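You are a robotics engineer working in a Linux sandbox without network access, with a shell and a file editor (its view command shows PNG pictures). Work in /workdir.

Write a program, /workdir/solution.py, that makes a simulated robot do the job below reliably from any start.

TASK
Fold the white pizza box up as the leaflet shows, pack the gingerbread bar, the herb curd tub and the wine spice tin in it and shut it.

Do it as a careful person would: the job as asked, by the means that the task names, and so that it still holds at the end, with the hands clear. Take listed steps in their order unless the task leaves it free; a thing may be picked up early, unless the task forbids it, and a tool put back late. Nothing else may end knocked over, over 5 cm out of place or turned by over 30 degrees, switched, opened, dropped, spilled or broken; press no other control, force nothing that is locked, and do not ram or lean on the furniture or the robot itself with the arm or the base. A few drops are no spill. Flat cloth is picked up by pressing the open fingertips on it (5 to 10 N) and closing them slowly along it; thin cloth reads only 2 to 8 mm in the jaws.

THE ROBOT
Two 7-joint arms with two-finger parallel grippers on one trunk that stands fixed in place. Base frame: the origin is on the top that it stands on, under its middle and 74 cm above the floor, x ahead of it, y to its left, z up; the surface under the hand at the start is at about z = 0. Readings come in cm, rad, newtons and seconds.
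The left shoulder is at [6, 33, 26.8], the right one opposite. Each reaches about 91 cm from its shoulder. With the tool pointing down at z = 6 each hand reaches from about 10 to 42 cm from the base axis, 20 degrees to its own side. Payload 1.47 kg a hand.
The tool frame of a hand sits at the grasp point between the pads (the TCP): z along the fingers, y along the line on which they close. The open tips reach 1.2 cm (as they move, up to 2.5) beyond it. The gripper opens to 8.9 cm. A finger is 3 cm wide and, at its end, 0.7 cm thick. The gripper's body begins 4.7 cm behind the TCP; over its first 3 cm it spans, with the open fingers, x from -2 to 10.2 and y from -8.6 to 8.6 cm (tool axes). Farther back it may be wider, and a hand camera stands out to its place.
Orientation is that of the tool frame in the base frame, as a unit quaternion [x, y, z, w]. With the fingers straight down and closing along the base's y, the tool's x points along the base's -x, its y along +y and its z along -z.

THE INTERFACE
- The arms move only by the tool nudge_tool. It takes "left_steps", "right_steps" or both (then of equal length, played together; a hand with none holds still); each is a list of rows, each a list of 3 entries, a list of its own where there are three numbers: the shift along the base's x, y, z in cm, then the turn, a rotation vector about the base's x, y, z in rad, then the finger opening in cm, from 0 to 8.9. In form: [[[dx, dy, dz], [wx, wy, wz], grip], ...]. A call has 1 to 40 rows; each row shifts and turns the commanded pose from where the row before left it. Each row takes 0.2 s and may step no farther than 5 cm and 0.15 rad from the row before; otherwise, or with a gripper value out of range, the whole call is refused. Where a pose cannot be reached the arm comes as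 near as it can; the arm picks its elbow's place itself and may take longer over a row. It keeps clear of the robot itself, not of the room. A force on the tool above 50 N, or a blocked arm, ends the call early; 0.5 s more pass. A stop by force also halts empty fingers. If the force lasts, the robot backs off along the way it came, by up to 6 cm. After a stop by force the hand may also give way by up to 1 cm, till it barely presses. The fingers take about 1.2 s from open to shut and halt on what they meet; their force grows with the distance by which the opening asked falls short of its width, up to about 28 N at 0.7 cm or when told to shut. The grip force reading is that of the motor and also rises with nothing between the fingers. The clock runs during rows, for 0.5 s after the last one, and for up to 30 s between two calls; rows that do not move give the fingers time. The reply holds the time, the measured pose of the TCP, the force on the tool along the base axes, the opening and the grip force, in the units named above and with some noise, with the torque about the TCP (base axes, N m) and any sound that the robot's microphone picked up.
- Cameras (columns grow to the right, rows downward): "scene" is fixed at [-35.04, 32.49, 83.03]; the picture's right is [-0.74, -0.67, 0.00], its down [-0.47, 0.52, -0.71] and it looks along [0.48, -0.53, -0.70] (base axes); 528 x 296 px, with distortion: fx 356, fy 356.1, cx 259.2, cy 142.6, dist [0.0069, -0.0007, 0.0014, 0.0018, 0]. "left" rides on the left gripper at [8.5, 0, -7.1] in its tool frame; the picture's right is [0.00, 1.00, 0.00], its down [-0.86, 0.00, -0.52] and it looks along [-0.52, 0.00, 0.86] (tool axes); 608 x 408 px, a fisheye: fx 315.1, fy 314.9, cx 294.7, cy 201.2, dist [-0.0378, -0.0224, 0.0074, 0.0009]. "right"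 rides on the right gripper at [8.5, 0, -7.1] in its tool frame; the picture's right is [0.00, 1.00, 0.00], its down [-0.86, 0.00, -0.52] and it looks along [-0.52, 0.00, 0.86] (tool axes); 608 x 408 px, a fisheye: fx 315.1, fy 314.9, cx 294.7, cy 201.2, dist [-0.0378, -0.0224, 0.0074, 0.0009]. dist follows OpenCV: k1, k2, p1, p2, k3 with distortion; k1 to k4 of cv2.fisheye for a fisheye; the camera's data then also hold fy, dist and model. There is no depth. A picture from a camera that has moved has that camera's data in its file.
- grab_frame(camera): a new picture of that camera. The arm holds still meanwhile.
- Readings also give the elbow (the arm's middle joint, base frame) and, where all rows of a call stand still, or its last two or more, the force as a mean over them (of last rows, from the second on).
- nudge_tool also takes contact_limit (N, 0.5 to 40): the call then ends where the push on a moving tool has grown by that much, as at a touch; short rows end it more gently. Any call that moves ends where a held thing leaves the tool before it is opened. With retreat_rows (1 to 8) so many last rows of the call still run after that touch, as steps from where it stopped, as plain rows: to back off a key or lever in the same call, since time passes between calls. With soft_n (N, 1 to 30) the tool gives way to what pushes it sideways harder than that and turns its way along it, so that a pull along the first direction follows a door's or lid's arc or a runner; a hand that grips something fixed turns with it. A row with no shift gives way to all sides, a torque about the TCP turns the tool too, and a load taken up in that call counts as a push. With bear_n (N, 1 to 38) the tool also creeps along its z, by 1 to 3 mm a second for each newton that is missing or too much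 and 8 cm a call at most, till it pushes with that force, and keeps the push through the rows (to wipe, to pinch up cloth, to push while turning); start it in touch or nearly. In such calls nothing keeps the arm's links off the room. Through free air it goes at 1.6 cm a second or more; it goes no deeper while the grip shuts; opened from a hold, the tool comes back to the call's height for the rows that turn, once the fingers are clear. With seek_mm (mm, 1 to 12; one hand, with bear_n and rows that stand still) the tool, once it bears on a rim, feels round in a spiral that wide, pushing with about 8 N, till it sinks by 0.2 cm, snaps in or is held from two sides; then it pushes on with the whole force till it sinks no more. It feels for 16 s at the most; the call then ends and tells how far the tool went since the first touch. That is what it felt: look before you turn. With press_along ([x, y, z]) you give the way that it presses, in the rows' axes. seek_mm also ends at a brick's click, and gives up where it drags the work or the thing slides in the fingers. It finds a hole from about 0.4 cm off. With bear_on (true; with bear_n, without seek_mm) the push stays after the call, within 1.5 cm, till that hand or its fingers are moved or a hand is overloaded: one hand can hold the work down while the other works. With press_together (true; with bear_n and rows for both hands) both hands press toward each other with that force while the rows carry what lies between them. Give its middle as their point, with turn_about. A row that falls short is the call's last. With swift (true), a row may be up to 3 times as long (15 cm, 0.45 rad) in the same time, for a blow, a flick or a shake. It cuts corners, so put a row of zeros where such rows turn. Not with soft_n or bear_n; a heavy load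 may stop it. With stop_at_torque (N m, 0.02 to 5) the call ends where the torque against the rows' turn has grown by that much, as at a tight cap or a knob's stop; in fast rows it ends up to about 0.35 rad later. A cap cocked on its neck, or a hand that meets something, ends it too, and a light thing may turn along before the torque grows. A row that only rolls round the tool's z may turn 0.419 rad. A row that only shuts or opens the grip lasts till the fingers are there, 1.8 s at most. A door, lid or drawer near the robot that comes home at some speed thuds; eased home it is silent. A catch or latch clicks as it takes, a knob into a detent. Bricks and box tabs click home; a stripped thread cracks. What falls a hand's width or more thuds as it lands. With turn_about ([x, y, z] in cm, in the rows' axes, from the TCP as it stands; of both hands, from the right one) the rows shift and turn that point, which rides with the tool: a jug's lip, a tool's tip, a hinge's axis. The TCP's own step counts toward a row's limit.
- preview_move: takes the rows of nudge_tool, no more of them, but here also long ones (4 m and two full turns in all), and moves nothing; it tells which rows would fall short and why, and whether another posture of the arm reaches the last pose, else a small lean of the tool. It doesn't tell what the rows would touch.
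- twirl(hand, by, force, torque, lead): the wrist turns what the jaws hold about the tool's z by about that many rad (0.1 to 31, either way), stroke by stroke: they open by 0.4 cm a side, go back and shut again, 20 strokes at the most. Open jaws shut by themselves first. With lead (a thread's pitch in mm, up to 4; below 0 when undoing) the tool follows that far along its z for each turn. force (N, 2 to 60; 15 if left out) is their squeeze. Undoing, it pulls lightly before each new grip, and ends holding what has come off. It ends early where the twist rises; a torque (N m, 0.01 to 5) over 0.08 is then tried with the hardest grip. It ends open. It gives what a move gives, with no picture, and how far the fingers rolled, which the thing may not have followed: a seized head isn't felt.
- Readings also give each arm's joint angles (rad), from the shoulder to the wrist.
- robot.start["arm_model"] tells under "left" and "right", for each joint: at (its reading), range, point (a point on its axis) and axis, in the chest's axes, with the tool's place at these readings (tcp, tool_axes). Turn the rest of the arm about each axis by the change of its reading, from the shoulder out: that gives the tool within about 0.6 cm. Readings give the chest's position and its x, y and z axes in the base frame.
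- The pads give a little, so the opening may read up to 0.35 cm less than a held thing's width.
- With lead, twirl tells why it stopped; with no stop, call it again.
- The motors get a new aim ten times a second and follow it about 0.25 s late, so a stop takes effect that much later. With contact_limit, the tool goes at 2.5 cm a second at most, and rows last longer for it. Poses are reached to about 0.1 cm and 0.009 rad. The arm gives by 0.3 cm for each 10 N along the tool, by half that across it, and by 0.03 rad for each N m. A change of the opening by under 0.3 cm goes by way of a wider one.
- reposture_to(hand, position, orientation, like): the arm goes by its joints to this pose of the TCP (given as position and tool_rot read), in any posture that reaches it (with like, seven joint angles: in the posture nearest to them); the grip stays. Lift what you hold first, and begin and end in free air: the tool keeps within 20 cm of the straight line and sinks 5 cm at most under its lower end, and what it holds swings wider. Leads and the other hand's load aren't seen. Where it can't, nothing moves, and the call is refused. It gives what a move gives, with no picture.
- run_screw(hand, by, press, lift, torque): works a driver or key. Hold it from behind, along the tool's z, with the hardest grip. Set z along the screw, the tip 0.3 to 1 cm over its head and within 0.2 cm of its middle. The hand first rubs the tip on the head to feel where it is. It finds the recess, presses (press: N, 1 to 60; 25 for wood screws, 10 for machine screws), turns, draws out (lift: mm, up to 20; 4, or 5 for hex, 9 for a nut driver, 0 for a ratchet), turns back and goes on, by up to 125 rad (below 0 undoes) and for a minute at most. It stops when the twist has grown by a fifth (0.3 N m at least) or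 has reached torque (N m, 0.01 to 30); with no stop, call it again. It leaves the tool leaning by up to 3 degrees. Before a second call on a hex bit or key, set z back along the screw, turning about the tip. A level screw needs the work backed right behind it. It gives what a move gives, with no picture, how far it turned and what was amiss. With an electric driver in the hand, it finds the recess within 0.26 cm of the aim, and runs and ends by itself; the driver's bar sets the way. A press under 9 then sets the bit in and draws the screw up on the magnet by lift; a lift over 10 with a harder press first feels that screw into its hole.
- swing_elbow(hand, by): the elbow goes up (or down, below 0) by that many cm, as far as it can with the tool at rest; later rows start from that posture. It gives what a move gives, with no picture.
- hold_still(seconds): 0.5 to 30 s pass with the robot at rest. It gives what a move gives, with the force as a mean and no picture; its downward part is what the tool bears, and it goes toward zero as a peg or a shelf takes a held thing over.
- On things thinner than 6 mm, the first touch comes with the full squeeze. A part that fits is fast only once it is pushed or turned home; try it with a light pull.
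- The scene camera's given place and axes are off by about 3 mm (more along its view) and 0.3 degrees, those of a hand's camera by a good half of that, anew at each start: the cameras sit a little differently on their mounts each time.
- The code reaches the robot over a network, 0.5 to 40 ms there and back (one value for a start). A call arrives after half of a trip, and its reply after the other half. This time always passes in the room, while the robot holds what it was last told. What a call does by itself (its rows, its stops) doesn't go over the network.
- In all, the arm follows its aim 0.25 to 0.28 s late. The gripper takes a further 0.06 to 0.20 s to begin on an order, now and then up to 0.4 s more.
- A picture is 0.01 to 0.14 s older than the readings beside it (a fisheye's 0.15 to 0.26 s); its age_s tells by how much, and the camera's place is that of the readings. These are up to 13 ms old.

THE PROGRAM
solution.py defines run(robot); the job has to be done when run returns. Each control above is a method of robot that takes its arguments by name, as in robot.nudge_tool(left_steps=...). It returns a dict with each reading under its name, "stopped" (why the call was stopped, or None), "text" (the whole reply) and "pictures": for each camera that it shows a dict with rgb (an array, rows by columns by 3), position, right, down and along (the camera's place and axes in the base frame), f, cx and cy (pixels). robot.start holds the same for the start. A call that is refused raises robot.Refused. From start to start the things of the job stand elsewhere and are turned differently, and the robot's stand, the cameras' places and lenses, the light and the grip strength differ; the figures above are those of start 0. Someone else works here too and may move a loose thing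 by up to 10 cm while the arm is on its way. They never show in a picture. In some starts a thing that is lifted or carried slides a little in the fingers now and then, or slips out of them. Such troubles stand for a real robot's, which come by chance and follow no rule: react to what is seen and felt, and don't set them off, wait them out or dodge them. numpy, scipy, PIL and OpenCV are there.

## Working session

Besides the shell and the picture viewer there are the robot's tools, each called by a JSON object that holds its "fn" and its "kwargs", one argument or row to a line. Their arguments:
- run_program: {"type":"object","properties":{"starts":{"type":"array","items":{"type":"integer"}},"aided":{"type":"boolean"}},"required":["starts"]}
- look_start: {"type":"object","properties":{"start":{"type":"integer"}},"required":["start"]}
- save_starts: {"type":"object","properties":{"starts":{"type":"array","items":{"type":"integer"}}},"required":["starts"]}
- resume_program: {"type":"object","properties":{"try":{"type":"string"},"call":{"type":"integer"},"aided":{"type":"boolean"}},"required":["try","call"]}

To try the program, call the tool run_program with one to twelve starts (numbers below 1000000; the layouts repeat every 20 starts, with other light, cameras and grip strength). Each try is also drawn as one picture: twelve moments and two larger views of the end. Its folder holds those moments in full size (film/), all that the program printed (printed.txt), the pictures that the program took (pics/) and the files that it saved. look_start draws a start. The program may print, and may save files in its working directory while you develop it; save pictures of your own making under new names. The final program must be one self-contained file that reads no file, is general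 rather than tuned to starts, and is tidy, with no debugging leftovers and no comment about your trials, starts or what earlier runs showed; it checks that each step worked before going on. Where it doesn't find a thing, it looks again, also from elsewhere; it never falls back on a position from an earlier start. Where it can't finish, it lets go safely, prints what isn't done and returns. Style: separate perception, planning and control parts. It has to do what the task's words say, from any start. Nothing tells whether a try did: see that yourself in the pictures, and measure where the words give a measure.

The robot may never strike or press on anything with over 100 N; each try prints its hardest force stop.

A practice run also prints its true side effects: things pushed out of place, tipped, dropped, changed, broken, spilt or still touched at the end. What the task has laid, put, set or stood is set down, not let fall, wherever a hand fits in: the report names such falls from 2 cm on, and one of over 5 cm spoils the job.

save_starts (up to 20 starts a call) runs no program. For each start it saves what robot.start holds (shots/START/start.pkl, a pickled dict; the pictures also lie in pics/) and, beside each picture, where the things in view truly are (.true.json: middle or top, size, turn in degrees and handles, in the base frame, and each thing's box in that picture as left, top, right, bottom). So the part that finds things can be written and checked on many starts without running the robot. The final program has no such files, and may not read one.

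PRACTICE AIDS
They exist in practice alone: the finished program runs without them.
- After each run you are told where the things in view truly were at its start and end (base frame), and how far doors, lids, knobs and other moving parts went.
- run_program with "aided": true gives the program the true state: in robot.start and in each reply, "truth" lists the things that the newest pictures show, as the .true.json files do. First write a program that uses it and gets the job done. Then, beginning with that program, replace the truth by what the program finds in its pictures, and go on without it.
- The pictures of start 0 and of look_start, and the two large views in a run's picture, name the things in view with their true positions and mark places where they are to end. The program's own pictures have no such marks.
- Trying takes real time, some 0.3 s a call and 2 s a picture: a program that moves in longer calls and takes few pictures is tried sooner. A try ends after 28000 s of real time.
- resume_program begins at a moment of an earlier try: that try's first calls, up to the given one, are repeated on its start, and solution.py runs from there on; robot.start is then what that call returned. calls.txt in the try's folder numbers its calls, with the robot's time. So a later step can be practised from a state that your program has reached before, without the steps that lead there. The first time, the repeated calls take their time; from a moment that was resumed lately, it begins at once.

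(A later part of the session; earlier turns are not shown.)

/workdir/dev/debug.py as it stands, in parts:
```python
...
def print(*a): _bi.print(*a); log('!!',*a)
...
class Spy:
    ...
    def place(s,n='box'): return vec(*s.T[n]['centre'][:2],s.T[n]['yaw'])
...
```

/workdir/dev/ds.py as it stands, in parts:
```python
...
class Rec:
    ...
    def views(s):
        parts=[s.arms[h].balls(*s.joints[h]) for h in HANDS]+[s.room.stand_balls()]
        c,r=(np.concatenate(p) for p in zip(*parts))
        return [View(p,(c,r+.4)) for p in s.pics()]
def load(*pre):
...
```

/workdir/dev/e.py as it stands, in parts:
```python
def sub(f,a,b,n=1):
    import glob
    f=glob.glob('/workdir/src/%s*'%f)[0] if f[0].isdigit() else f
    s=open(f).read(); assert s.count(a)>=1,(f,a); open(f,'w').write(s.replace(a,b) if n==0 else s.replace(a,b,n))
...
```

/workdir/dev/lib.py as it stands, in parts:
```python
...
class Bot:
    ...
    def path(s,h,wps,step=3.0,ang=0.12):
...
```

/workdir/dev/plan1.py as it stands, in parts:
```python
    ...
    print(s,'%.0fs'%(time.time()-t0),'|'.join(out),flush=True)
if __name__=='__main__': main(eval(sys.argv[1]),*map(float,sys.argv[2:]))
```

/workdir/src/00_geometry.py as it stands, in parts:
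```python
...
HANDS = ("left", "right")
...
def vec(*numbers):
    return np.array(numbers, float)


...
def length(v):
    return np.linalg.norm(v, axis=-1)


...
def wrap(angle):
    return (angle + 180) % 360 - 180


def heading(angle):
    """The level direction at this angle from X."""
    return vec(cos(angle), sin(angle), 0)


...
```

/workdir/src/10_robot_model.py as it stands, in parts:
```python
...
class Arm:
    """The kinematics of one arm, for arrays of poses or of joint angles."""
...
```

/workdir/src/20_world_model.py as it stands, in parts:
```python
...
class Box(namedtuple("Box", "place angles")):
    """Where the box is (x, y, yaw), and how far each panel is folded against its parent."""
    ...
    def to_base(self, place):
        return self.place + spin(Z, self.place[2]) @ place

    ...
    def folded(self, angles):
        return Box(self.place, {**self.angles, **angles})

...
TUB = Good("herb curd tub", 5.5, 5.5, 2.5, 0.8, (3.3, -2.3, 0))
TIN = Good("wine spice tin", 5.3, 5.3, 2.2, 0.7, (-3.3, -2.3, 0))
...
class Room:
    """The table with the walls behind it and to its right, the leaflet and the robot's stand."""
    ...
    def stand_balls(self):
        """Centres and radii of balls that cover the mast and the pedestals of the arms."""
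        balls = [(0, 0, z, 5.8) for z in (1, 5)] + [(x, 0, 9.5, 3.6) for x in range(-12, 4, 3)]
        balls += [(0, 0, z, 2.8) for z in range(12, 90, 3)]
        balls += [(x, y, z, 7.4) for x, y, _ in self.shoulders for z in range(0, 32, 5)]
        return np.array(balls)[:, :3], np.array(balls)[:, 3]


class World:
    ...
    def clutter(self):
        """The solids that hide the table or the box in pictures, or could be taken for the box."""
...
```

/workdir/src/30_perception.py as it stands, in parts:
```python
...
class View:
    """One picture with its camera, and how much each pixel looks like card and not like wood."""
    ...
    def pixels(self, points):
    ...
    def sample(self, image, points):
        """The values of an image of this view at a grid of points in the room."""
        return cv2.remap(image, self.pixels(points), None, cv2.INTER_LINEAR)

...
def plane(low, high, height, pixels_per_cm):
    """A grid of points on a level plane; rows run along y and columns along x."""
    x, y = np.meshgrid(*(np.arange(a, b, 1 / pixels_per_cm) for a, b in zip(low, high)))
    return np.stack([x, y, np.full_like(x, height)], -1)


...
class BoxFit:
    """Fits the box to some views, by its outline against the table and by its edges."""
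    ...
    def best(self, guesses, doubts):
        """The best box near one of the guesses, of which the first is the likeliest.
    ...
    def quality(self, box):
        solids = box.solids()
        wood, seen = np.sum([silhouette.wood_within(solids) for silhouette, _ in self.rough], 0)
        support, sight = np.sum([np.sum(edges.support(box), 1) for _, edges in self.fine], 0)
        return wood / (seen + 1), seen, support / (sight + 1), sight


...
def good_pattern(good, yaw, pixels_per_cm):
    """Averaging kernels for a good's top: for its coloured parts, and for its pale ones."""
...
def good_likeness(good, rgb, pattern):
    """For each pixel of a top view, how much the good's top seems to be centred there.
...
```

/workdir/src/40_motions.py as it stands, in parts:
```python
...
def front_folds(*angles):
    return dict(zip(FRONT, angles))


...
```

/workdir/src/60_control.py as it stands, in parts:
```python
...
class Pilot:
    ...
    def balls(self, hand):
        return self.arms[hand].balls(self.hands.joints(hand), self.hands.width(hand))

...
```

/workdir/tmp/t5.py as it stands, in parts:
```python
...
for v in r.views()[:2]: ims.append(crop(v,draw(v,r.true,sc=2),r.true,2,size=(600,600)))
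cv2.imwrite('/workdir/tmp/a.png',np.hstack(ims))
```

```bash
cd /workdir; cat dev/evb.py; cat dev/ds.py; cat dev/evg.py; cat src/10_robot_model.py | sed -n 1,130p
```

```text
"""evb.py RUNS... [k=v]: box fit errors"""
import sys,time; sys.path.insert(0,'/workdir/dev')
from ds import *
from multiprocessing import Pool
cv2.setNumThreads(1)
a=[x for x in sys.argv[1:] if '=' not in x]; o=dict(x.split('=') for x in sys.argv[1:] if '=' in x)
for k,v in o.items():
    if k in S: S[k]=float(v)
R=[r for r in load(*a) if r.kind in o.get('kind','inspect,failed') and (o.get('only') is None or r.tag in o['only'].split(','))]
def one(i):
    r=R[i]; t0=time.time(); V=r.views(); V=V if r.kind=='confirm' or 'scene' in o else V[:2]
    oc=list(getattr(r,'outcomes',[{}])); db=dict(getattr(r,'doubts',()))
    if len(oc)==4 and 'wall top' in oc[1]: oc[1]=front_folds(42,50,38)
    g=[r.world.box.folded(x) for x in oc]; f=BoxFit(V,r.room,g,r.world.clutter()); b=f.best(g,db)
    d=b.place-r.true.place; d[2]=wrap(d[2]); d=d@spin(Z,b.place[2])
    e={n:b.angles[n]-r.true.angles[n] for n in db}
    if 'lid' in db:
        tip=lambda x:lid_point(*x.stance[:2],LID); e['tip']=10*length(tip(b)-tip(r.true))
    return r.tag,d,e,' '.join('%s=%.0f(%.0f%s)'%(ab(n),b.angles[n],r.true.angles[n],'' if n in r.fresh else '?') for n in db)+(' tip%.1f'%(e['tip']/10) if 'tip' in e else ''),f.quality(b),time.time()-t0
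with Pool(2) as p: O=p.map(one,range(len(R)),1)
for t,d,e,s,q,dt in O:
    if 'all' in o or length(d[:2])>.35 or abs(d[2])>1 or any(abs(x)>7 for x in e.values()) or q[0]>.02 or q[2]<.25: print(t,d,s,'q %.3f %d %.2f %d'%q)
D=np.array([x[1] for x in O]); E=np.abs([v for x in O for v in x[2].values()]+[0]); Q=np.array([x[4] for x in O])
np.set_printoptions(precision=2)
print(len(O),'mean',D.mean(0),'std',D.std(0),'ang mean %.1f'%E.mean(),'t %.1f'%np.mean([x[5] for x in O]),'q',Q.min(0),Q.max(0))
"""dataset of looks: load() -> records with .views(), truth"""
import glob,pickle,cv2,numpy as np,sys
S={}
exec(''.join(open(f).read() for f in sorted(glob.glob('/workdir/src/*.py'))),S)
globals().update({k:v for k,v in S.items() if k[0]!='_'})
np.set_printoptions(precision=1,suppress=True,linewidth=200)
ST=pickle.load(open(glob.glob('/workdir/shots/*/start.pkl')[0],'rb'))
G={g.name:g for g in GOODS}
def ab(n): return ''.join(w[0] for w in n.split()).upper()+('d' if n=='lid' else '')
class Rec:
    def __init__(s,d,run,fs,start):
        s.__dict__.update(d); s.run=run; s.fs=fs; s.start=start; s.tag='%s:%d'%(run.split('/')[-1].replace('_start','/'),s.n)
        s.arms={h:Arm(start['arm_model'][h],np.array(start['chest position'])) for h in HANDS}
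        s.room=Room([a.shoulder for a in s.arms.values()]); s.room.table=s.table; s.room.leaflet=s.leaflet
        w=s.world=World(s.room); w.box=Box(*s.box); w.loose={G[n]:p for n,p in s.loose.items()}; w.packed={G[n]:p for n,p in s.packed.items()}
        s.true=Box(s.truth[0],{**w.box.angles,**s.truth[1]})
    def pics(s): return [{**c,'rgb':cv2.imread(s.fs[c['grab']-1])[...,::-1]} for c in s.cams]
    def views(s):
        parts=[s.arms[h].balls(*s.joints[h]) for h in HANDS]+[s.room.stand_balls()]
        c,r=(np.concatenate(p) for p in zip(*parts))
        return [View(p,(c,r+.4)) for p in s.pics()]
def load(*pre):
    out=[]
    for p in pre:
        for run in sorted(glob.glob('/workdir/runs/%s*'%p)):
            try: D=pickle.load(open(run+'/data.pkl','rb'))
            except FileNotFoundError: continue
            start=list(pickle.load(open(run+'/states.pkl','rb')).values())[0]['start']
            fs=[f for f in sorted(glob.glob(run+'/pics/*.png'),key=lambda f:int(f.split('/')[-1].split('_')[0])) if '/000_' not in f]
            while not all(('scene' in fs[c['grab']-1])==(c['model']!='fisheye') for d in D for c in d['cams']): fs=fs[1:]
            out+=[Rec(d,run,fs,start) for d in D]
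    return out
def draw(v,box,col=(0,0,255),im=None,sc=3):
    if im is None: im=cv2.resize(v.rgb[...,::-1].astype(np.uint8),None,fx=sc,fy=sc,interpolation=cv2.INTER_CUBIC)
    for c in box.solids():
        ring=c[1::2]; pts=np.concatenate([np.linspace(a,b,8) for a,b in zip(ring,np.roll(ring,-1,0))])
        cv2.polylines(im,[np.int32(((v.pixels(pts)+.5)*sc-.5)*8)],True,col,1,cv2.LINE_AA,3)
    return im
def crop(v,im,box,sc=3,size=(700,620)):
    p=v.pixels(np.concatenate(box.solids()))*sc; c=(p.min(0)+p.max(0))/2
    return cv2.getRectSubPix(im,size,(float(c[0]),float(c[1])))
import sys,time,json; sys.path.insert(0,'/workdir/dev')
from ds import *
from multiprocessing import Pool
cv2.setNumThreads(1)
R=[r for r in load(*sys.argv[1:]) if r.kind=='inspect']; R=R[::3]+[r for r in R if r.packed]
def scan(v,good,place,table,ppc=4):
    P=plane(np.subtract(table[0],6),np.add(table[1],6),good.height,ppc); rgb=v.sample(v.rgb,P)
    L=np.max([good_likeness(good,rgb,good_pattern(good,y,ppc)) for y in (range(0,180,12) if good is BAR else [0])],0)
    d=length(P[...,:2]-place[:2]); px=v.pixels(vec(*place[:2],good.height)); vis=0<px[0]<v.rgb.shape[1]-1 and 0<px[1]<v.rgb.shape[0]-1 and v.open[int(px[1]),int(px[0])]
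    far=np.where(d>4,L,-1); at=np.unravel_index(far.argmax(),far.shape)
    return (L[d<1.5].max() if vis else np.nan),far.max(),P[at][:2]
def one(i):
    r=R[i]; out=[]
    pl={**r.world.loose,**{g:r.world.box.to_base(p) for g,p in r.world.packed.items()}}
    if r.tag=='059/1:645': pl[TIN]=vec(20.6,7.7,0)
    for k,v in enumerate(r.views()):
        for g,p in pl.items(): out.append((g.name,k==2,r.tag,*scan(v,g,p,r.table)))
    return out
def shot(n):
    st=pickle.load(open('/workdir/shots/%s/start.pkl'%n,'rb')); out=[]
    arms={h:Arm(st['arm_model'][h],np.array(st['chest position'])) for h in HANDS}
    parts=[arms[h].balls(np.array(st[h+'_joint angles']),8.9) for h in HANDS]+[Room([a.shoulder for a in arms.values()]).stand_balls()]
    c,r=(np.concatenate(p) for p in zip(*parts)); V={k:View(p,(c,r+.4)) for k,p in st['pictures'].items()}
    table=find_table(V.values()); T={}
    for f in glob.glob('/workdir/shots/%s/**/*.true.json'%n,recursive=True): T.update({t['name']:t for t in json.load(open(f))})
    for k,v in V.items():
        for g in GOODS:
            if g.name in T: out.append((g.name,k=='scene','s'+n,*scan(v,g,np.array(T[g.name]['centre']),table)))
    return out,(n,np.r_[table])
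import os
with Pool(2) as p: O=sum(p.map(one,range(len(R)),1),[]); Sh=p.map(shot,sorted(os.listdir('/workdir/shots'),key=int),1)
O+=sum([s[0] for s in Sh],[]); print(' '.join('%s:%d,%d,%d,%d'%(s[1][0],*s[1][1]) for s in Sh))
for g in GOODS:
    for sc in (False,True):
        o=[x for x in O if x[0]==g.name and x[1]==sc]; t=sorted([x for x in o if x[3]==x[3]],key=lambda x:x[3]); f=sorted(o,key=lambda x:-x[4])
        print(g.name,'scene' if sc else 'hand',len(t),'true med %.2f low'%t[len(t)//2][3],' '.join('%.2f(%s)'%(x[3],x[2]) for x in t[:7]),'| false',' '.join('%.2f(%s %d,%d)'%(x[4],x[2],*x[5]) for x in f[:3]))


# ======================================================================================
# Models: the robot
# ======================================================================================

class Way(namedtuple("Way", "pose grip")):
    """A pose of the tool with a finger opening."""

    def carried(self, frame):
        return Way(frame @ self.pose, self.grip)

    def shifted(self, offset):
        return self.carried(shift(offset))

    def backed(self, distance):
        return self.shifted(-distance * self.pose[:3, 2])

    def at_height(self, height):
        return self.shifted((height - self.pose[2, 3]) * Z)

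    def opened(self, grip):
        return Way(self.pose, grip)


PAD_HALF_WIDTH = 1.5
FINGER_THICKNESS = 0.7
CAMERA_MOUNT = (8.5, 0, -7.1)


def finger_length(grip):
    """How far the fingertips reach beyond the TCP at this opening."""
    return float(np.interp(grip, (0, 2, 4, 6, 7.5, 8.9), (2.44, 2.52, 2.43, 2.1, 1.72, 1.23)))


def tip_at(point, rotation, grip=0.0, across=0.0, along=0.0):
    """The way that puts a point of the fingertips, given in tool x and y, on a point."""
    return Way(pose(rotation, point - rotation @ (across, along, finger_length(grip))), grip)


def viewing(eye, target, top):
    """The way that puts the hand camera at eye, with a target a little above its picture's middle."""
    along = unit(target - eye)
    top = unit(top - along * (top @ along))
    rotation = pointing(cos(18) * along + sin(18) * top, top)
    return Way(pose(rotation, eye - rotation @ CAMERA_MOUNT), 0.0)


def hand_balls(grip):
    """Centres (tool frame) and radii of balls that fill the hand, for one opening or a list."""
    if np.ndim(grip):
        return np.array([hand_balls(each)[0] for each in grip]), hand_balls(0)[1]
    gap, tip = grip / 2, finger_length(grip)
    paired = [(-0.9, gap + 0.35, tip - 0.55, 0.6), (0.9, gap + 0.35, tip - 0.55, 0.6),
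              (0, gap + 0.3, -0.4, 1.5), (0, 2.0 + 0.8 * gap, -2.6, 1.3),
              (0, 4.1 + 0.74 * gap, -4.3, 1.3), (0.5, 2.2, -7.8, 3.2), (0.5, 2.0, -12.5, 3.5)]
    single = [(0, 0, -18, 4.2), (0, 0, -23.5, 4.4), (0, -4.3, -17, 1.4), (-4.2, 0, -10, 2.3),
              (8.9, 0, -8.3, 2.4), (5.5, 0, -10.5, 1.8)]
    balls = np.array([(x, s * y, z, r) for x, y, z, r in paired for s in SIGNS] + single)
    return balls[:, :3], balls[:, 3]


class Arm:
    """The kinematics of one arm, for arrays of poses or of joint angles."""

    UPPER = vec(5.25, 0, 29.3)
    FOREARM = vec(-7.75, 0, 34.25)
    WRIST_OFFSET = 7.6
    TOOL_LENGTH = 24.68
    TOOL_AT_ZERO = np.diag([-1.0, -1.0, 1.0])
    RADII = vec(4.8, 4.0, 4.0, 5.0, 5.0, 5.5, 6.0, 6.0, 6.5, 6.5, 7.0)
    BEHIND_FINGERS, BEFORE_ELBOW, WRIST = slice(6, None), slice(26), 23

    def __init__(self, model, chest):
        self.shoulder = chest + model["point"][0]
        self.sense = np.sign(model["axis"][0][2])

    def solve(self, tool):
        """Joint angles with the elbow above the shoulder's line, and whether they reach."""
        z = tool[..., :3, 2]
        flange = tool[..., :3, 3] - self.TOOL_LENGTH * z - self.shoulder
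        upper, fore = length(self.UPPER), length(self.FOREARM)
        upper_skew = np.arctan2(self.UPPER[0], self.UPPER[2])
        fore_skew = np.arctan2(-self.FOREARM[0], self.FOREARM[2])
        wrist = flange - self.WRIST_OFFSET * unit(flange * (1, 1, 0))
        for _ in range(6):
            reach = np.hypot(wrist[..., 0], wrist[..., 1])
            cosine = (length(wrist) ** 2 - upper ** 2 - fore ** 2) / (2 * upper * fore)
            bend = np.arccos(np.clip(cosine, -1, 1))
            q2 = (np.arctan2(reach, wrist[..., 2]) - upper_skew
                  - np.arctan2(fore * np.sin(bend), upper + fore * np.cos(bend)))
            q4 = bend + upper_skew + fore_skew
            azimuth = np.arctan2(wrist[..., 1], wrist[..., 0])
            axis = np.stack([np.sin(q2 + q4) * np.cos(azimuth), np.sin(q2 + q4) * np.sin(azimuth),
                             np.cos(q2 + q4)], -1)
            last = wrist
            wrist = flange - self.WRIST_OFFSET * unit(axis - z * (axis * z).sum(-1)[..., None])
        forearm = spin(Z, np.degrees(azimuth)) @ spin(Y, np.degrees(q2 + q4))
        m = np.swapaxes(forearm, -1, -2) @ tool[..., :3, :3] @ self.TOOL_AT_ZERO
        q5 = np.arctan2(m[..., 1, 2], m[..., 0, 2])
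        q6 = np.arccos(np.clip(m[..., 2, 2], -1, 1))
        q7 = np.arctan2(m[..., 2, 1], -m[..., 2, 0])
        s = self.sense
        joints = np.stack([s * azimuth, q2, 0 * q2, q4, s * q5, q6, s * q7], -1)
        return joints, (np.abs(cosine) < 0.97) & (length(wrist - last) < 0.5)

    def links(self, joints):
        """The centres of the balls that fill the arm, and the tool's pose."""
        q = np.degrees(joints)
        roll = self.sense * Z
        upper = spin(roll, q[..., 0]) @ spin(Y, q[..., 1]) @ spin(roll, q[..., 2])
        fore = upper @ spin(Y, q[..., 3])
        hand = fore @ spin(roll, q[..., 4]) @ spin(Y, q[..., 5])
        elbow = self.shoulder + upper @ self.UPPER
        wrist = elbow + fore @ self.FOREARM
        flange = wrist - self.WRIST_OFFSET * hand[..., 0]
        bulge = 6 * self.sense * Y
        centres = [flange, wrist - hand @ bulge - fore @ (8 * Z), wrist - hand @ bulge, wrist,
                   wrist - fore @ (14 * Z), wrist - fore @ (24 * Z),
                   elbow + fore @ (vec(-7, 0, 4) - 0.7 * bulge), elbow - upper @ bulge, elbow,
                   self.shoulder + upper @ (17 * Z), self.shoulder + upper @ (bulge + 2 * Z)]
        tool = pose(hand @ spin(roll, q[..., 6]) @ self.TOOL_AT_ZERO,
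                    flange + self.TOOL_LENGTH * hand[..., 2])
        return np.stack(centres, -2), tool

    def balls(self, joints, grip):
        """Centres and radii of the balls of the hand and the arm, from the fingers to the shoulder."""
        centres, tool = self.links(joints)
        hand, radii = hand_balls(grip)
        return np.concatenate([apply(tool, hand), centres], -2), np.r_[radii, self.RADII]
```

```bash
cd /workdir; cat dev/mock.py dev/mk.sh dev/build.py dev/e.py; ls runs | tail -12
```

```text
"""Kinematic dry run of the whole job: mock.py "(layouts)" [explain threshold]"""
import sys,glob,time; sys.path.insert(0,'dev')
exec(compile(''.join(open(f).read() for f in sorted(glob.glob('src/*.py'))),'solution.py','exec'))
from layouts import L
np.set_printoptions(precision=1,suppress=True,linewidth=200)
src=open('dev/plan1.py').read(); exec(src[src.index('def desc'):src.index('def main')])
THR=float(sys.argv[2]) if len(sys.argv)>2 else 99
class Fake:
    class Refused(Exception): pass
    def __init__(s,d):
        s.start=d; s.r={k:v for k,v in d.items() if k!='pictures'}; s.r.update(stopped=None,text=''); s.n=0
        s.arms={h:Arm(d['arm_model'][h],vec(0,0,26.8)) for h in HANDS}
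    def put(s,h,P,q=None):
        s.r[h+'_position']=P[:3,3]; s.r[h+'_tool_rot']=Rotation.from_matrix(P[:3,:3]).as_quat(); s.r[h+'_joint angles']=s.arms[h].solve(P)[0] if q is None else q
    def nudge_tool(s,**k):
        s.n+=1
        for h in HANDS:
            if h+'_steps' in k:
                P=pose(Rotation.from_quat(s.r[h+'_tool_rot']).as_matrix(),s.r[h+'_position'])
                for d,w,g in k[h+'_steps']:
                    assert length(np.array(d))<5 and length(np.array(w))<.15 and 0<=g<=8.9
                    P=pose(Rotation.from_rotvec(w).as_matrix()@P[:3,:3],P[:3,3]+d)
                s.put(h,P); s.r[h+'_width']=g
        return dict(s.r)
    def reposture_to(s,hand,position,orientation,like):
        s.n+=1; s.put(hand,pose(Rotation.from_quat(orientation).as_matrix(),position),np.array(like)); return dict(s.r)
def terms(R,hand,balls,obstacle):
    room=R.world.room; c,r=balls; o=''
    for n,f,sl in (('leaf',room.leaflet_gap,slice(None)),('wall',room.wall_gap,slice(None)),('mast',room.mast_gap,slice(None)),('ped',room.pedestal_gap,Arm.BEFORE_ELBOW)):
        g=(f(c[...,sl,:])-r[sl]).reshape(-1,len(r[sl])); o+=' %s %.1f%s'%(n,g.min(),tuple(map(int,np.unravel_index(g.argmin(),g.shape))))
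    return o+' box %.1f other %.1f wrist %.1f'%(R.clearance.box_gap(balls).min(),ball_gap(balls,obstacle).min(),length((c[...,Arm.WRIST,:]-R.arms[hand].shoulder)[...,:2]).min())
def dry(s):
    T,d=L(s); robot=Fake(d); job=Job(robot); w=job.world; out=[]; t0=time.time(); lo=job.lookout
    pl=lambda n:vec(*T[n]['centre'][:2],T[n]['yaw']%360)
    follow=job.pilot._follow
    def _follow(hand,routes):
        r=routes[0]
        if r.cost>8: out.append('~%s%.0f'%(hand[0],r.cost))
        job.vias=getattr(job,'vias',0)+len(r.postures)-1
        if r.cost>THR:
            arm=job.router.arms[hand]; path=np.linspace([arm.solve(r.lift.pose)[0],*r.postures[:-1]],r.postures,17).transpose(1,0,2).reshape(-1,7)
            print('  route',hand,'%.0f'%r.cost,job.hands.pose(hand)[:3,3],r.lift.pose[:3,3],r.drop.pose[:3,3],path[0],path[-1],terms(job.router,hand,arm.balls(path,0),job.pilot.balls(other(hand))),'| other at',job.hands.pose(other(hand))[:3,3])
        follow(hand,routes)
    job.pilot._follow=_follow
    def inspect(outcomes=({},),doubts=()):
        w.box=w.box.folded(outcomes[0]); job.pilot.overlook(apply(w.box.frame,w.box.outline()).mean(0)*(1,1,0))
    lo.inspect=inspect; lo.confirm_box=lambda:None; lo.confirm_good=lambda *a:None
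    plan=job.stager.plan
    def _plan(step,later,may,*a):
        p=plan(step,later,may,*a); c=p.cost-(p.slide.cost if p.slide else 0)
        if p.in_the_way: return p
        if p.slide:
            out.append('>%d,%d,%d(%.0f)'%(*p.slide.places[-1],p.slide.cost))
            if p.slide.cost>THR: explain_slide(job.stager.clearance,p.slide,w.box)
        else:
            out.append('%s%s%.0f'%((step.action or 'pk')[-4:].strip('_'),p.cast[0][0][0].upper(),c))
            if c>THR: explain(job.stager.clearance,step,p.cast,w.box.place,w.box)
        return p
    job.stager.plan=_plan
    def act(*cast):
        job.work.move({h:[m.keys[0] if isinstance(m,Press) else m.keys[-1]] for h,m in cast}); return True
    for n in 'peel fold_side fold_ear roll_front lift_lid bend_lid fold_wing lower_lid tuck_flap press_lid'.split(): setattr(job.work,n,act)
    def slide(sl):
        w.box=Box(sl.places[-1],w.box.angles); job.work.move({h:[m.keys[0].opened(0)] for h,m in sl.cast})
    job.work.slide=slide; job.work.take=lambda *a:None
    def bring(good,c):
        job.hands.move({c.pick.hand:c.path+[c.release.shifted(7*Z)]}); P=c.release.pose@np.linalg.inv(grasp_on(good,c.pick.pitch).pose)
        w.loose[good]=vec(*P[:2,3],np.degrees(np.arctan2(P[1,0],P[0,0]))*(good is BAR)); out.append('%s%s:%d,%d(%.0f)'%(good.name[:1],c.pick.hand[0].upper(),*P[:2,3],c.cost))
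    job.work.bring=bring
    carry=job.router.carry
    def _carry(good,picks,goals,floor):
        c=carry(good,picks,goals,floor)
        if c.cost>THR and len(picks)==1 and c.pick.cost<20:
            h=c.pick.hand; arm=job.router.arms[h]; q,ok=arm.solve(np.array([p.pose for p in c.path])); b=arm.balls(q,good.width)
            load=apply(np.array([p.pose for p in c.path])@np.linalg.inv(grasp_on(good,c.pick.pitch).pose),good_rim(good))
            print('  carry',s,good.name,'%.0f'%c.cost,c.pick,'npicks',len(picks),w.loose[good],'box',w.box.place,'to',c.release.pose[:3,3],'strain',Clearance.strain(q).max().round(1),'ok',ok.all(),'j7',q[::6,6],terms(job.router,h,b,(np.zeros((1,3))-99,vec(1))),'load %.1f'%job.stager.clearance.box_gap((load,0)).min(),'goods',[round(float(ball_gap(b,good_balls(*e)).min()),1) for e in w.goods(good)])
        return c
    job.router.carry=_carry
    try:
        w.room.table=find_table(lo.views(d['pictures'].values())); job.pilot.raise_hands(); job.pilot.overlook(24*X)
        w.room.leaflet=pl('leaflet'); w.box=Box(pl('white pizza box'),dict.fromkeys(PANELS,0)); w.loose={g:pl(g.name) for g in GOODS}
        inspect(); job.run()
    except Trouble as t: out.append('FAIL %s'%t)
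    print(s,'%.0fs'%(time.time()-t0),'v%d'%job.vias,' '.join(out),flush=True)
for s in eval(sys.argv[1]): dry(s)
#!/bin/bash
# mk.sh "layouts a" "layouts b" thr
cd /workdir; export OMP_NUM_THREADS=1 OPENBLAS_NUM_THREADS=1
python3 dev/mock.py "$1" $3 > tmp/m0.txt 2>&1 &  python3 dev/mock.py "$2" $3 > tmp/m1.txt 2>&1; wait
cat tmp/m0.txt tmp/m1.txt | awk '!s[$0]++' | sed 's/  */ /g; s/\[ /[/g; s/np.float64//g; s/np.int64//g' | cut -c1-${4:-400}
"""build.py [final] [until=NAME] [resume=RUNDIR:CALL] [verbose]"""
import sys,glob,pickle,base64
a=dict(x.split('=',1) if '=' in x else (x,1) for x in sys.argv[1:])
s=''.join(open(f).read() for f in sorted(glob.glob('/workdir/src/*.py')))
if 'final' not in a:
    R,n=None,0
    if 'resume' in a:
        d,n=a['resume'].split(':'); n=int(n); d=glob.glob('/workdir/runs/%s*'%d); assert len(d)==1,d
        S=pickle.load(open(d[0]+'/states.pkl','rb')); R=base64.b64encode(pickle.dumps(S[n])).decode(); print(d[0])
    s+='\nUNTIL=%r; RESUME=%r; N0=%d; VERBOSE=%r; COUNT_REFUSED=1; CHEAT=%r\n'%(a.get('until'),R,n,'verbose' in a,'cheat' in a)+open('/workdir/dev/debug.py').read()
    if 'extra' in a: s+=open(a['extra']).read()
compile(s,'solution.py','exec'); open('/workdir/solution.py','w').write(s); print(len(s.split('\n')),'lines')
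def sub(f,a,b,n=1):
    import glob
    f=glob.glob('/workdir/src/%s*'%f)[0] if f[0].isdigit() else f
    s=open(f).read(); assert s.count(a)>=1,(f,a); open(f,'w').write(s.replace(a,b) if n==0 else s.replace(a,b,n))
def between(f,a,b,new):
    """replace from the start of a up to (not including) b"""
    import glob
    f=glob.glob('/workdir/src/%s*'%f)[0] if f[0].isdigit() else f
    s=open(f).read(); i=s.index(a); j=s.index(b,i+1) if b else len(s); open(f,'w').write(s[:i]+new+s[j:])
054_start13
054_start16
054_start2
054_start4
054_start9
055_start1
056_start1
057_start1
057_start3
058_start1
058_start3
059_start1
```

```bash
cd /workdir; export OMP_NUM_THREADS=1 OPENBLAS_NUM_THREADS=1; python3 - <<'E'
import sys; sys.path.insert(0,'dev')
from e import *
sub('dev/evg.py',"for t in json.load(open(f))})","for t in (lambda T:T['things'] if isinstance(T,dict) else T)(json.load(open(f)))})")
E
time python3 dev/evg.py 058 059 2>&1 | tail -12; time python3 dev/evb.py 058 059 kind=confirm | tail -20
```

```text
0:-7,-82,62,37 1:-7,-77,62,43 2:-7,-81,62,38 3:-7,-61,62,58 4:-7,-82,62,38 5:-7,-71,62,49 6:-7,-61,62,57 7:-7,-82,62,38 8:-7,-81,62,37 9:-7,-72,63,47 10:-7,-72,63,48 11:-8,-81,62,38 12:-7,-82,62,37 13:-7,-61,62,58 14:-7,-82,62,37 15:-7,-83,62,38 16:-7,-39,62,69 17:-7,-61,62,58 18:-7,-61,62,58 19:-7,-76,63,44
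gingerbread bar hand 27 true med 0.66 low 0.05(s6) 0.58(059/1:611) 0.58(059/1:645) 0.58(059/1:645) 0.63(s18) 0.64(058/3:287) 0.64(058/3:13) | false 0.33(s5 30,-30) 0.30(s3 27,-7) 0.29(s7 26,-67)
gingerbread bar scene 28 true med 0.63 low 0.57(s9) 0.58(s5) 0.60(059/1:348) 0.61(058/3:219) 0.62(058/3:287) 0.62(058/3:13) 0.62(058/1:568) | false 0.27(058/1:491 31,3) 0.26(058/1:568 31,4) 0.24(059/1:348 31,9)
herb curd tub hand 22 true med 0.46 low 0.09(s10) 0.10(s1) 0.12(058/1:568) 0.12(059/1:284) 0.12(059/1:348) 0.12(058/1:212) 0.14(s18) | false 0.66(058/3:13 19,33) 0.37(058/1:13 44,45) 0.22(s0 43,37)
herb curd tub scene 25 true med 0.51 low 0.16(058/3:161) 0.16(058/3:87) 0.17(058/3:219) 0.23(s5) 0.26(s7) 0.33(s2) 0.34(s4) | false 0.75(058/3:13 19,33) 0.75(058/3:416 19,33) 0.74(058/3:287 19,33)
wine spice tin hand 35 true med 0.26 low 0.12(s12) 0.14(s19) 0.15(s16) 0.16(s18) 0.17(058/1:212) 0.17(058/1:568) 0.17(s6) | false 0.27(058/3:13 -3,-3) 0.18(059/1:611 -10,-5) 0.18(059/1:284 27,-59)
wine spice tin scene 17 true med 0.22 low 0.04(s0) 0.11(s4) 0.17(s5) 0.17(s12) 0.18(s2) 0.18(s11) 0.21(s19) | false 0.23(058/3:416 0,-1) 0.23(058/3:87 0,-1) 0.22(058/3:13 0,-1)
058/3:94 [0. 0. 0.]  q 0.025 29606 0.27 539
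058/3:122 [-0.  -0.1  0. ]  q 0.022 25184 0.33 560
058/3:147 [ 0.  -0.2 -0.5]  q 0.031 27634 0.32 563
058/3:185 [ 0.  -0.1  0. ]  q 0.032 25847 0.31 557
058/3:204 [-0.  -0.1 -0.1]  q 0.023 29137 0.30 633
058/3:246 [ 0.1 -0.  -0.1]  q 0.020 32907 0.30 656
058/3:274 [ 0.1 -0.  -0.1]  q 0.025 28037 0.31 733
058/3:305 [ 0.   0.1 -0.1]  q 0.021 24971 0.31 607
058/3:344 [ 0.1 -0.2 -0.5]  q 0.029 20355 0.37 565
058/3:383 [ 0.1 -0.2 -0.2]  q 0.035 20518 0.36 585
058/3:422 [ 0.  -0.1 -0.2]  q 0.032 20520 0.36 582
058/3:461 [ 0.1 -0.2 -0.2]  q 0.033 20499 0.37 580
059/1:290 [ 0.2 -0.3 -0.1]  q 0.012 23544 0.33 566
059/1:388 [ 0.2 -0.4  0.1]  q 0.025 16181 0.41 464
059/1:415 [ 0.  -0.3 -0.1]  q 0.039 14051 0.43 490
059/1:443 [0.  0.  0.1]  q 0.023 17304 0.38 479
059/1:549 [-0.4 -0.1 -0.2]  q 0.011 7198 0.47 257
059/1:585 [-0.1 -0.2  0.5]  q 0.031 6818 0.42 289
059/1:619 [ 0.   0.3 -0.8]  q 0.068 4894 0.39 305
53 mean [ 0.03 -0.14 -0.01] std [0.11 0.16 0.33] ang mean 0.0 t 0.5 q [   0.01 4894.      0.2   257.27] [    0.07 32907.       0.47   733.71]
real	1m7.699s
user	2m7.849s
sys	0m2.519s

real	0m13.829s
user	0m25.291s
sys	0m1.076s
```

```bash
cd /workdir; export OMP_NUM_THREADS=1 OPENBLAS_NUM_THREADS=1; cat > dev/crops.py <<'E'
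import sys,time,json,os; sys.path.insert(0,'/workdir/dev')
from ds import *
def shotviews(n):
    st=pickle.load(open('/workdir/shots/%s/start.pkl'%n,'rb'))
    arms={h:Arm(st['arm_model'][h],np.array(st['chest position'])) for h in HANDS}
    parts=[arms[h].balls(np.array(st[h+'_joint angles']),8.9) for h in HANDS]+[Room([a.shoulder for a in arms.values()]).stand_balls()]
    c,r=(np.concatenate(p) for p in zip(*parts)); V={k:View(p,(c,r+.4)) for k,p in st['pictures'].items()}; T={}
    for f in glob.glob('/workdir/shots/%s/**/*.true.json'%n,recursive=True): T.update({t['name']:t for t in (lambda T:T['things'] if isinstance(T,dict) else T)(json.load(open(f)))})
    return V,T
def vis(v,place,good):
    px=v.pixels(vec(*place[:2],good.height)); return 0<px[0]<v.rgb.shape[1]-1 and 0<px[1]<v.rgb.shape[0]-1 and v.open[int(px[1]),int(px[0])]
def tile(v,good,place,tag):
    P=plane(place[:2]-6,place[:2]+5.99,good.height,8); rgb=v.sample(v.rgb,P)
    L=good_likeness(good,rgb,good_pattern(good,0,8))[36:60,36:60].max()
    im=np.ascontiguousarray(rgb[...,::-1].astype(np.uint8)); cv2.putText(im,'%s %.2f'%(tag,L),(1,10),0,.35,(0,255,255)); return im
def sheet(tiles,cols=13):
    tiles+=[np.zeros_like(tiles[0])]*(-len(tiles)%cols); cv2.imwrite('/workdir/tmp/a.png',np.vstack([np.hstack(tiles[i:i+cols]) for i in range(0,len(tiles),cols)]))
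if __name__=='__main__':
    tiles=[]; SV={n:shotviews(n) for n in range(20)}; R=[r for r in load('058','059') if r.kind=='inspect']; R=R[::5]+[r for r in R if r.packed]
    for g in (TIN,TUB):
        for n,(V,T) in SV.items():
            for k,v in V.items():
                if g.name in T and vis(v,np.array(T[g.name]['centre']),g): tiles.append(tile(v,g,np.array(T[g.name]['centre']),'%d%s'%(n,k[0])))
        for r in R:
            pl={**r.world.loose,**{g:r.world.box.to_base(p) for g,p in r.world.packed.items()}}
            if r.tag=='059/1:645': pl[TIN]=vec(20.6,7.7,0)
            for k,v in enumerate(r.views()):
                if g in pl and vis(v,pl[g],g): tiles.append(tile(v,g,pl[g],r.tag[4:]+'lrs'[k]))
    sheet(tiles)
E
python3 dev/crops.py
```

```text
(no output)
```

View /workdir/tmp/a.png

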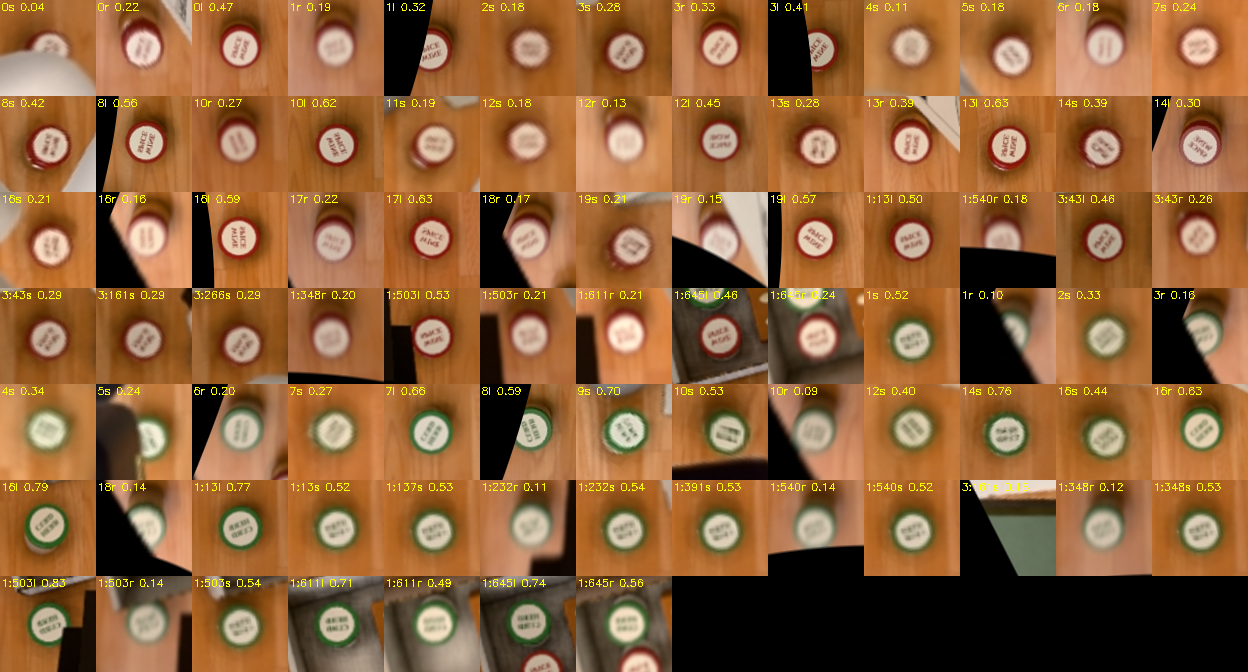

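```bash
cd /workdir; export OMP_NUM_THREADS=1 OPENBLAS_NUM_THREADS=1; python3 dev/evb.py 058 059 | grep -v '\[-\?0\.\? *-\?0\.\? *-\?0\.\? *\]  q' | tail -22; echo; python3 dev/evb.py 058 059 scene=1 | tail -22
```

```text
058/1:295 [0.3 0.  0.2] FW=42(50?) WT=59(55) IW=39(35) q 0.017 24264 0.38 592
058/1:418 [-0.2 -0.2  0.5] FW=34(39) WT=50(48) IW=40(32) q 0.013 22115 0.39 617
058/1:457 [-0.1 -0.2  0.2] FW=89(90) WT=90(82) IW=99(97) q 0.031 24861 0.33 629
058/1:491 [ 0.1 -0.3  0. ] BW=9(3?) Ld=9(17) F=0(4) tip0.1 q 0.013 21508 0.36 592
058/3:141 [-0.  -0.1 -0.2] RS=94(90) RFE=-40(-39) RBE=-40(-39) q 0.022 23648 0.33 572
058/3:161 [-0.  -0.1 -0.2] LFE=82(82) LS=88(87?) q 0.022 23344 0.36 591
058/3:179 [ 0.  -0.1 -0.2]  q 0.025 24579 0.33 581
058/3:219 [ 0.1 -0.  -0.1] LBE=84(83) LS=88(88?) q 0.021 24141 0.37 602
058/3:338 [-0.1 -0.  -0.6] FW=41(41) WT=58(54) IW=40(45) q 0.029 23765 0.38 522
059/1:284 [ 0.2 -0.3 -0.2] FW=91(90) WT=90(82) IW=99(97) q 0.024 20578 0.36 565
059/1:302 [ 0.2 -0.3 -0.2]  q 0.019 20498 0.37 569
059/1:330 [ 0.2 -0.3 -0.2] BW=1(-0) Ld=13(13) F=3(7) tip0.3 q 0.016 19040 0.41 540
059/1:408 [ 0.1 -0.2  0.1] BW=39(32) Ld=11(20) F=4(-1) tip0.2 q 0.018 19510 0.36 561
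059/1:436 [-0.2  0.1 -0.1] BW=35(33) Ld=19(21) F=30(57) tip0.2 q 0.012 18617 0.39 566
059/1:576 [-0.2  0.1 -0.8]  q 0.033 11449 0.40 513
059/1:611 [-0.2  0.1 -0.5]  q 0.043 10267 0.41 516
059/1:645 [-0.1  0.2 -0.5]  q 0.052 9799 0.43 514
55 mean [ 0.01 -0.09 -0.14] std [0.13 0.13 0.3 ] ang mean 2.8 t 0.8 q [   0.   9799.      0.29  506.95] [    0.05 33969.       0.43   659.9 ]

058/1:137 [ 0.1 -0.1  0. ] RS=92(92?) RFE=-40(-39) RBE=-41(-39?) q 0.022 30923 0.32 813
058/1:295 [0.3 0.  0.5] FW=42(50?) WT=59(55) IW=39(35) q 0.018 29799 0.36 689
058/1:391 [ 0.1 -0.4  0.4] FW=38(39) WT=46(49) IW=40(33) q 0.015 27584 0.38 807
058/1:457 [-0.3 -0.3 -0.2] FW=88(90) WT=83(82) IW=95(97) q 0.028 31681 0.33 785
058/1:491 [ 0.1 -0.3  0.2] BW=8(3?) Ld=10(17) F=2(4) tip0.2 q 0.012 27700 0.34 720
058/3:161 [ 0.  -0.2 -0.2] LFE=85(82) LS=85(87?) q 0.023 34597 0.34 906
058/3:179 [ 0.1 -0.2 -0.2]  q 0.021 36255 0.32 894
058/3:338 [-0.  -0.  -0.4] FW=35(41) WT=51(54) IW=51(45) q 0.025 33899 0.37 835
058/3:377 [-0.1 -0.  -0.5] FW=31(39) WT=58(49) IW=43(41) q 0.015 33457 0.37 838
058/3:455 [-0.1 -0.1 -0.2] FW=33(38) WT=51(48) IW=47(40) q 0.014 33813 0.37 837
059/1:284 [ 0.2 -0.3 -0.2] FW=91(90) WT=90(82) IW=99(97) q 0.021 26060 0.35 668
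059/1:330 [ 0.2 -0.3 -0.2] BW=1(-0) Ld=13(13) F=2(7) tip0.4 q 0.016 25731 0.38 699
059/1:381 [ 0.2 -0.2 -0.2] BW=18(16) Ld=17(19) F=12(3) tip0.1 q 0.010 26895 0.36 657
059/1:576 [-0.2  0.1 -0.8]  q 0.033 11449 0.40 514
059/1:611 [-0.2  0.1 -0.5]  q 0.043 10267 0.41 517
059/1:645 [-0.1  0.2 -0.5]  q 0.052 9799 0.43 515
55 mean [ 0.01 -0.14 -0.11] std [0.13 0.13 0.3 ] ang mean 2.8 t 1.3 q [   0.01 9799.      0.28  509.13] [    0.05 45722.       0.43   914.68]
```

```bash
cd /workdir; export OMP_NUM_THREADS=1 OPENBLAS_NUM_THREADS=1; cat > dev/evf.py <<'E'
"""false hypotheses"""
import sys,time; sys.path.insert(0,'/workdir/dev')
from ds import *
from multiprocessing import Pool
cv2.setNumThreads(1)
R=load(*sys.argv[1:])
def one(i):
    r=R[i]; V=r.views(); rng=np.random.default_rng(i); out=[]
    oc=list(getattr(r,'outcomes',[{}])); db=dict(getattr(r,'doubts',()))
    if len(oc)==4 and 'wall top' in oc[1]: oc[1]=front_folds(42,50,38)
    for k in range(2):
        d=np.r_[heading(rng.uniform(0,360))[:2]*rng.uniform(2,10),rng.uniform(-25,25)]
        g=[Box(r.true.place+d,r.world.box.folded(x).angles) for x in oc]; f=BoxFit(V,r.room,g,r.world.clutter()); b=f.best(g,db)
        e=b.place-r.true.place; e[2]=wrap(e[2]); out.append((r.tag,r.kind,d,e,f.quality(b)))
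    return out
with Pool(2) as p: O=sum(p.map(one,range(len(R)),1),[])
ok=[o for o in O if length(o[3][:2])<.8 and abs(o[3][2])<2]; bad=[o for o in O if not any(o is k for k in ok)]
print(len(ok),len(bad))
for o in sorted(ok,key=lambda o:o[4][2]-3*o[4][0])[:6]: print('ok ',*o[:4],'q %.3f %d %.2f %d'%o[4])
for o in sorted(bad,key=lambda o:-o[4][2]+3*o[4][0])[:12]: print('bad',*o[:4],'q %.3f %d %.2f %d'%o[4])
E
time python3 dev/evf.py 058 059
```

```text
209 7
ok  058/1:370 confirm [5.8 1.9 1. ] [-0.1  0.3  0.5] q 0.016 15426 0.20 345
ok  058/1:370 confirm [ -0.3   3.  -24. ] [-0.1  0.2  0.3] q 0.014 20166 0.20 345
ok  059/1:619 confirm [  2.3  -0.3 -18.9] [ 0.2 -0.2 -0.6] q 0.070 4793 0.39 304
ok  058/1:301 confirm [ -1.4   1.5 -15.3] [-0.2  0.7  0.7] q 0.015 27068 0.24 574
ok  058/1:498 confirm [-1.3 -4.4 -2.5] [-0.   0.2 -0.5] q 0.030 19231 0.28 450
ok  058/1:331 confirm [ -1.5  -4.3 -18.9] [-0.1  0.2  0.3] q 0.018 22774 0.25 346
bad 058/3:204 confirm [  5.8  -2.2 -21.7] [ 1.6  4.7 -1. ] q 0.071 34621 0.14 612
bad 058/3:225 confirm [  6.7  -3.5 -21.4] [ 1.7  4.7 -0.6] q 0.080 37168 0.12 526
bad 059/1:576 inspect [  5.7  -6.8 -19.8] [16.5 -4.1 -0.3] q 0.123 4989 0.21 249
bad 059/1:611 inspect [ -6.4  -7.6 -20.2] [16.4 -4.2 -0.4] q 0.125 6284 0.20 252
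bad 059/1:645 inspect [ -0.6  -5.9 -21.2] [16.4 -4.3 -0.2] q 0.134 5291 0.20 249
bad 058/1:218 confirm [ 4.2  1.7 10.9] [ 2.4 11.9  6.4] q 0.145 25291 0.05 368
bad 058/3:147 confirm [ -3.3   8.4 -12.8] [1.1 4.6 0.4] q 0.183 31076 0.15 600
real	2m16.221s
user	4m25.521s
sys	0m3.502s
```

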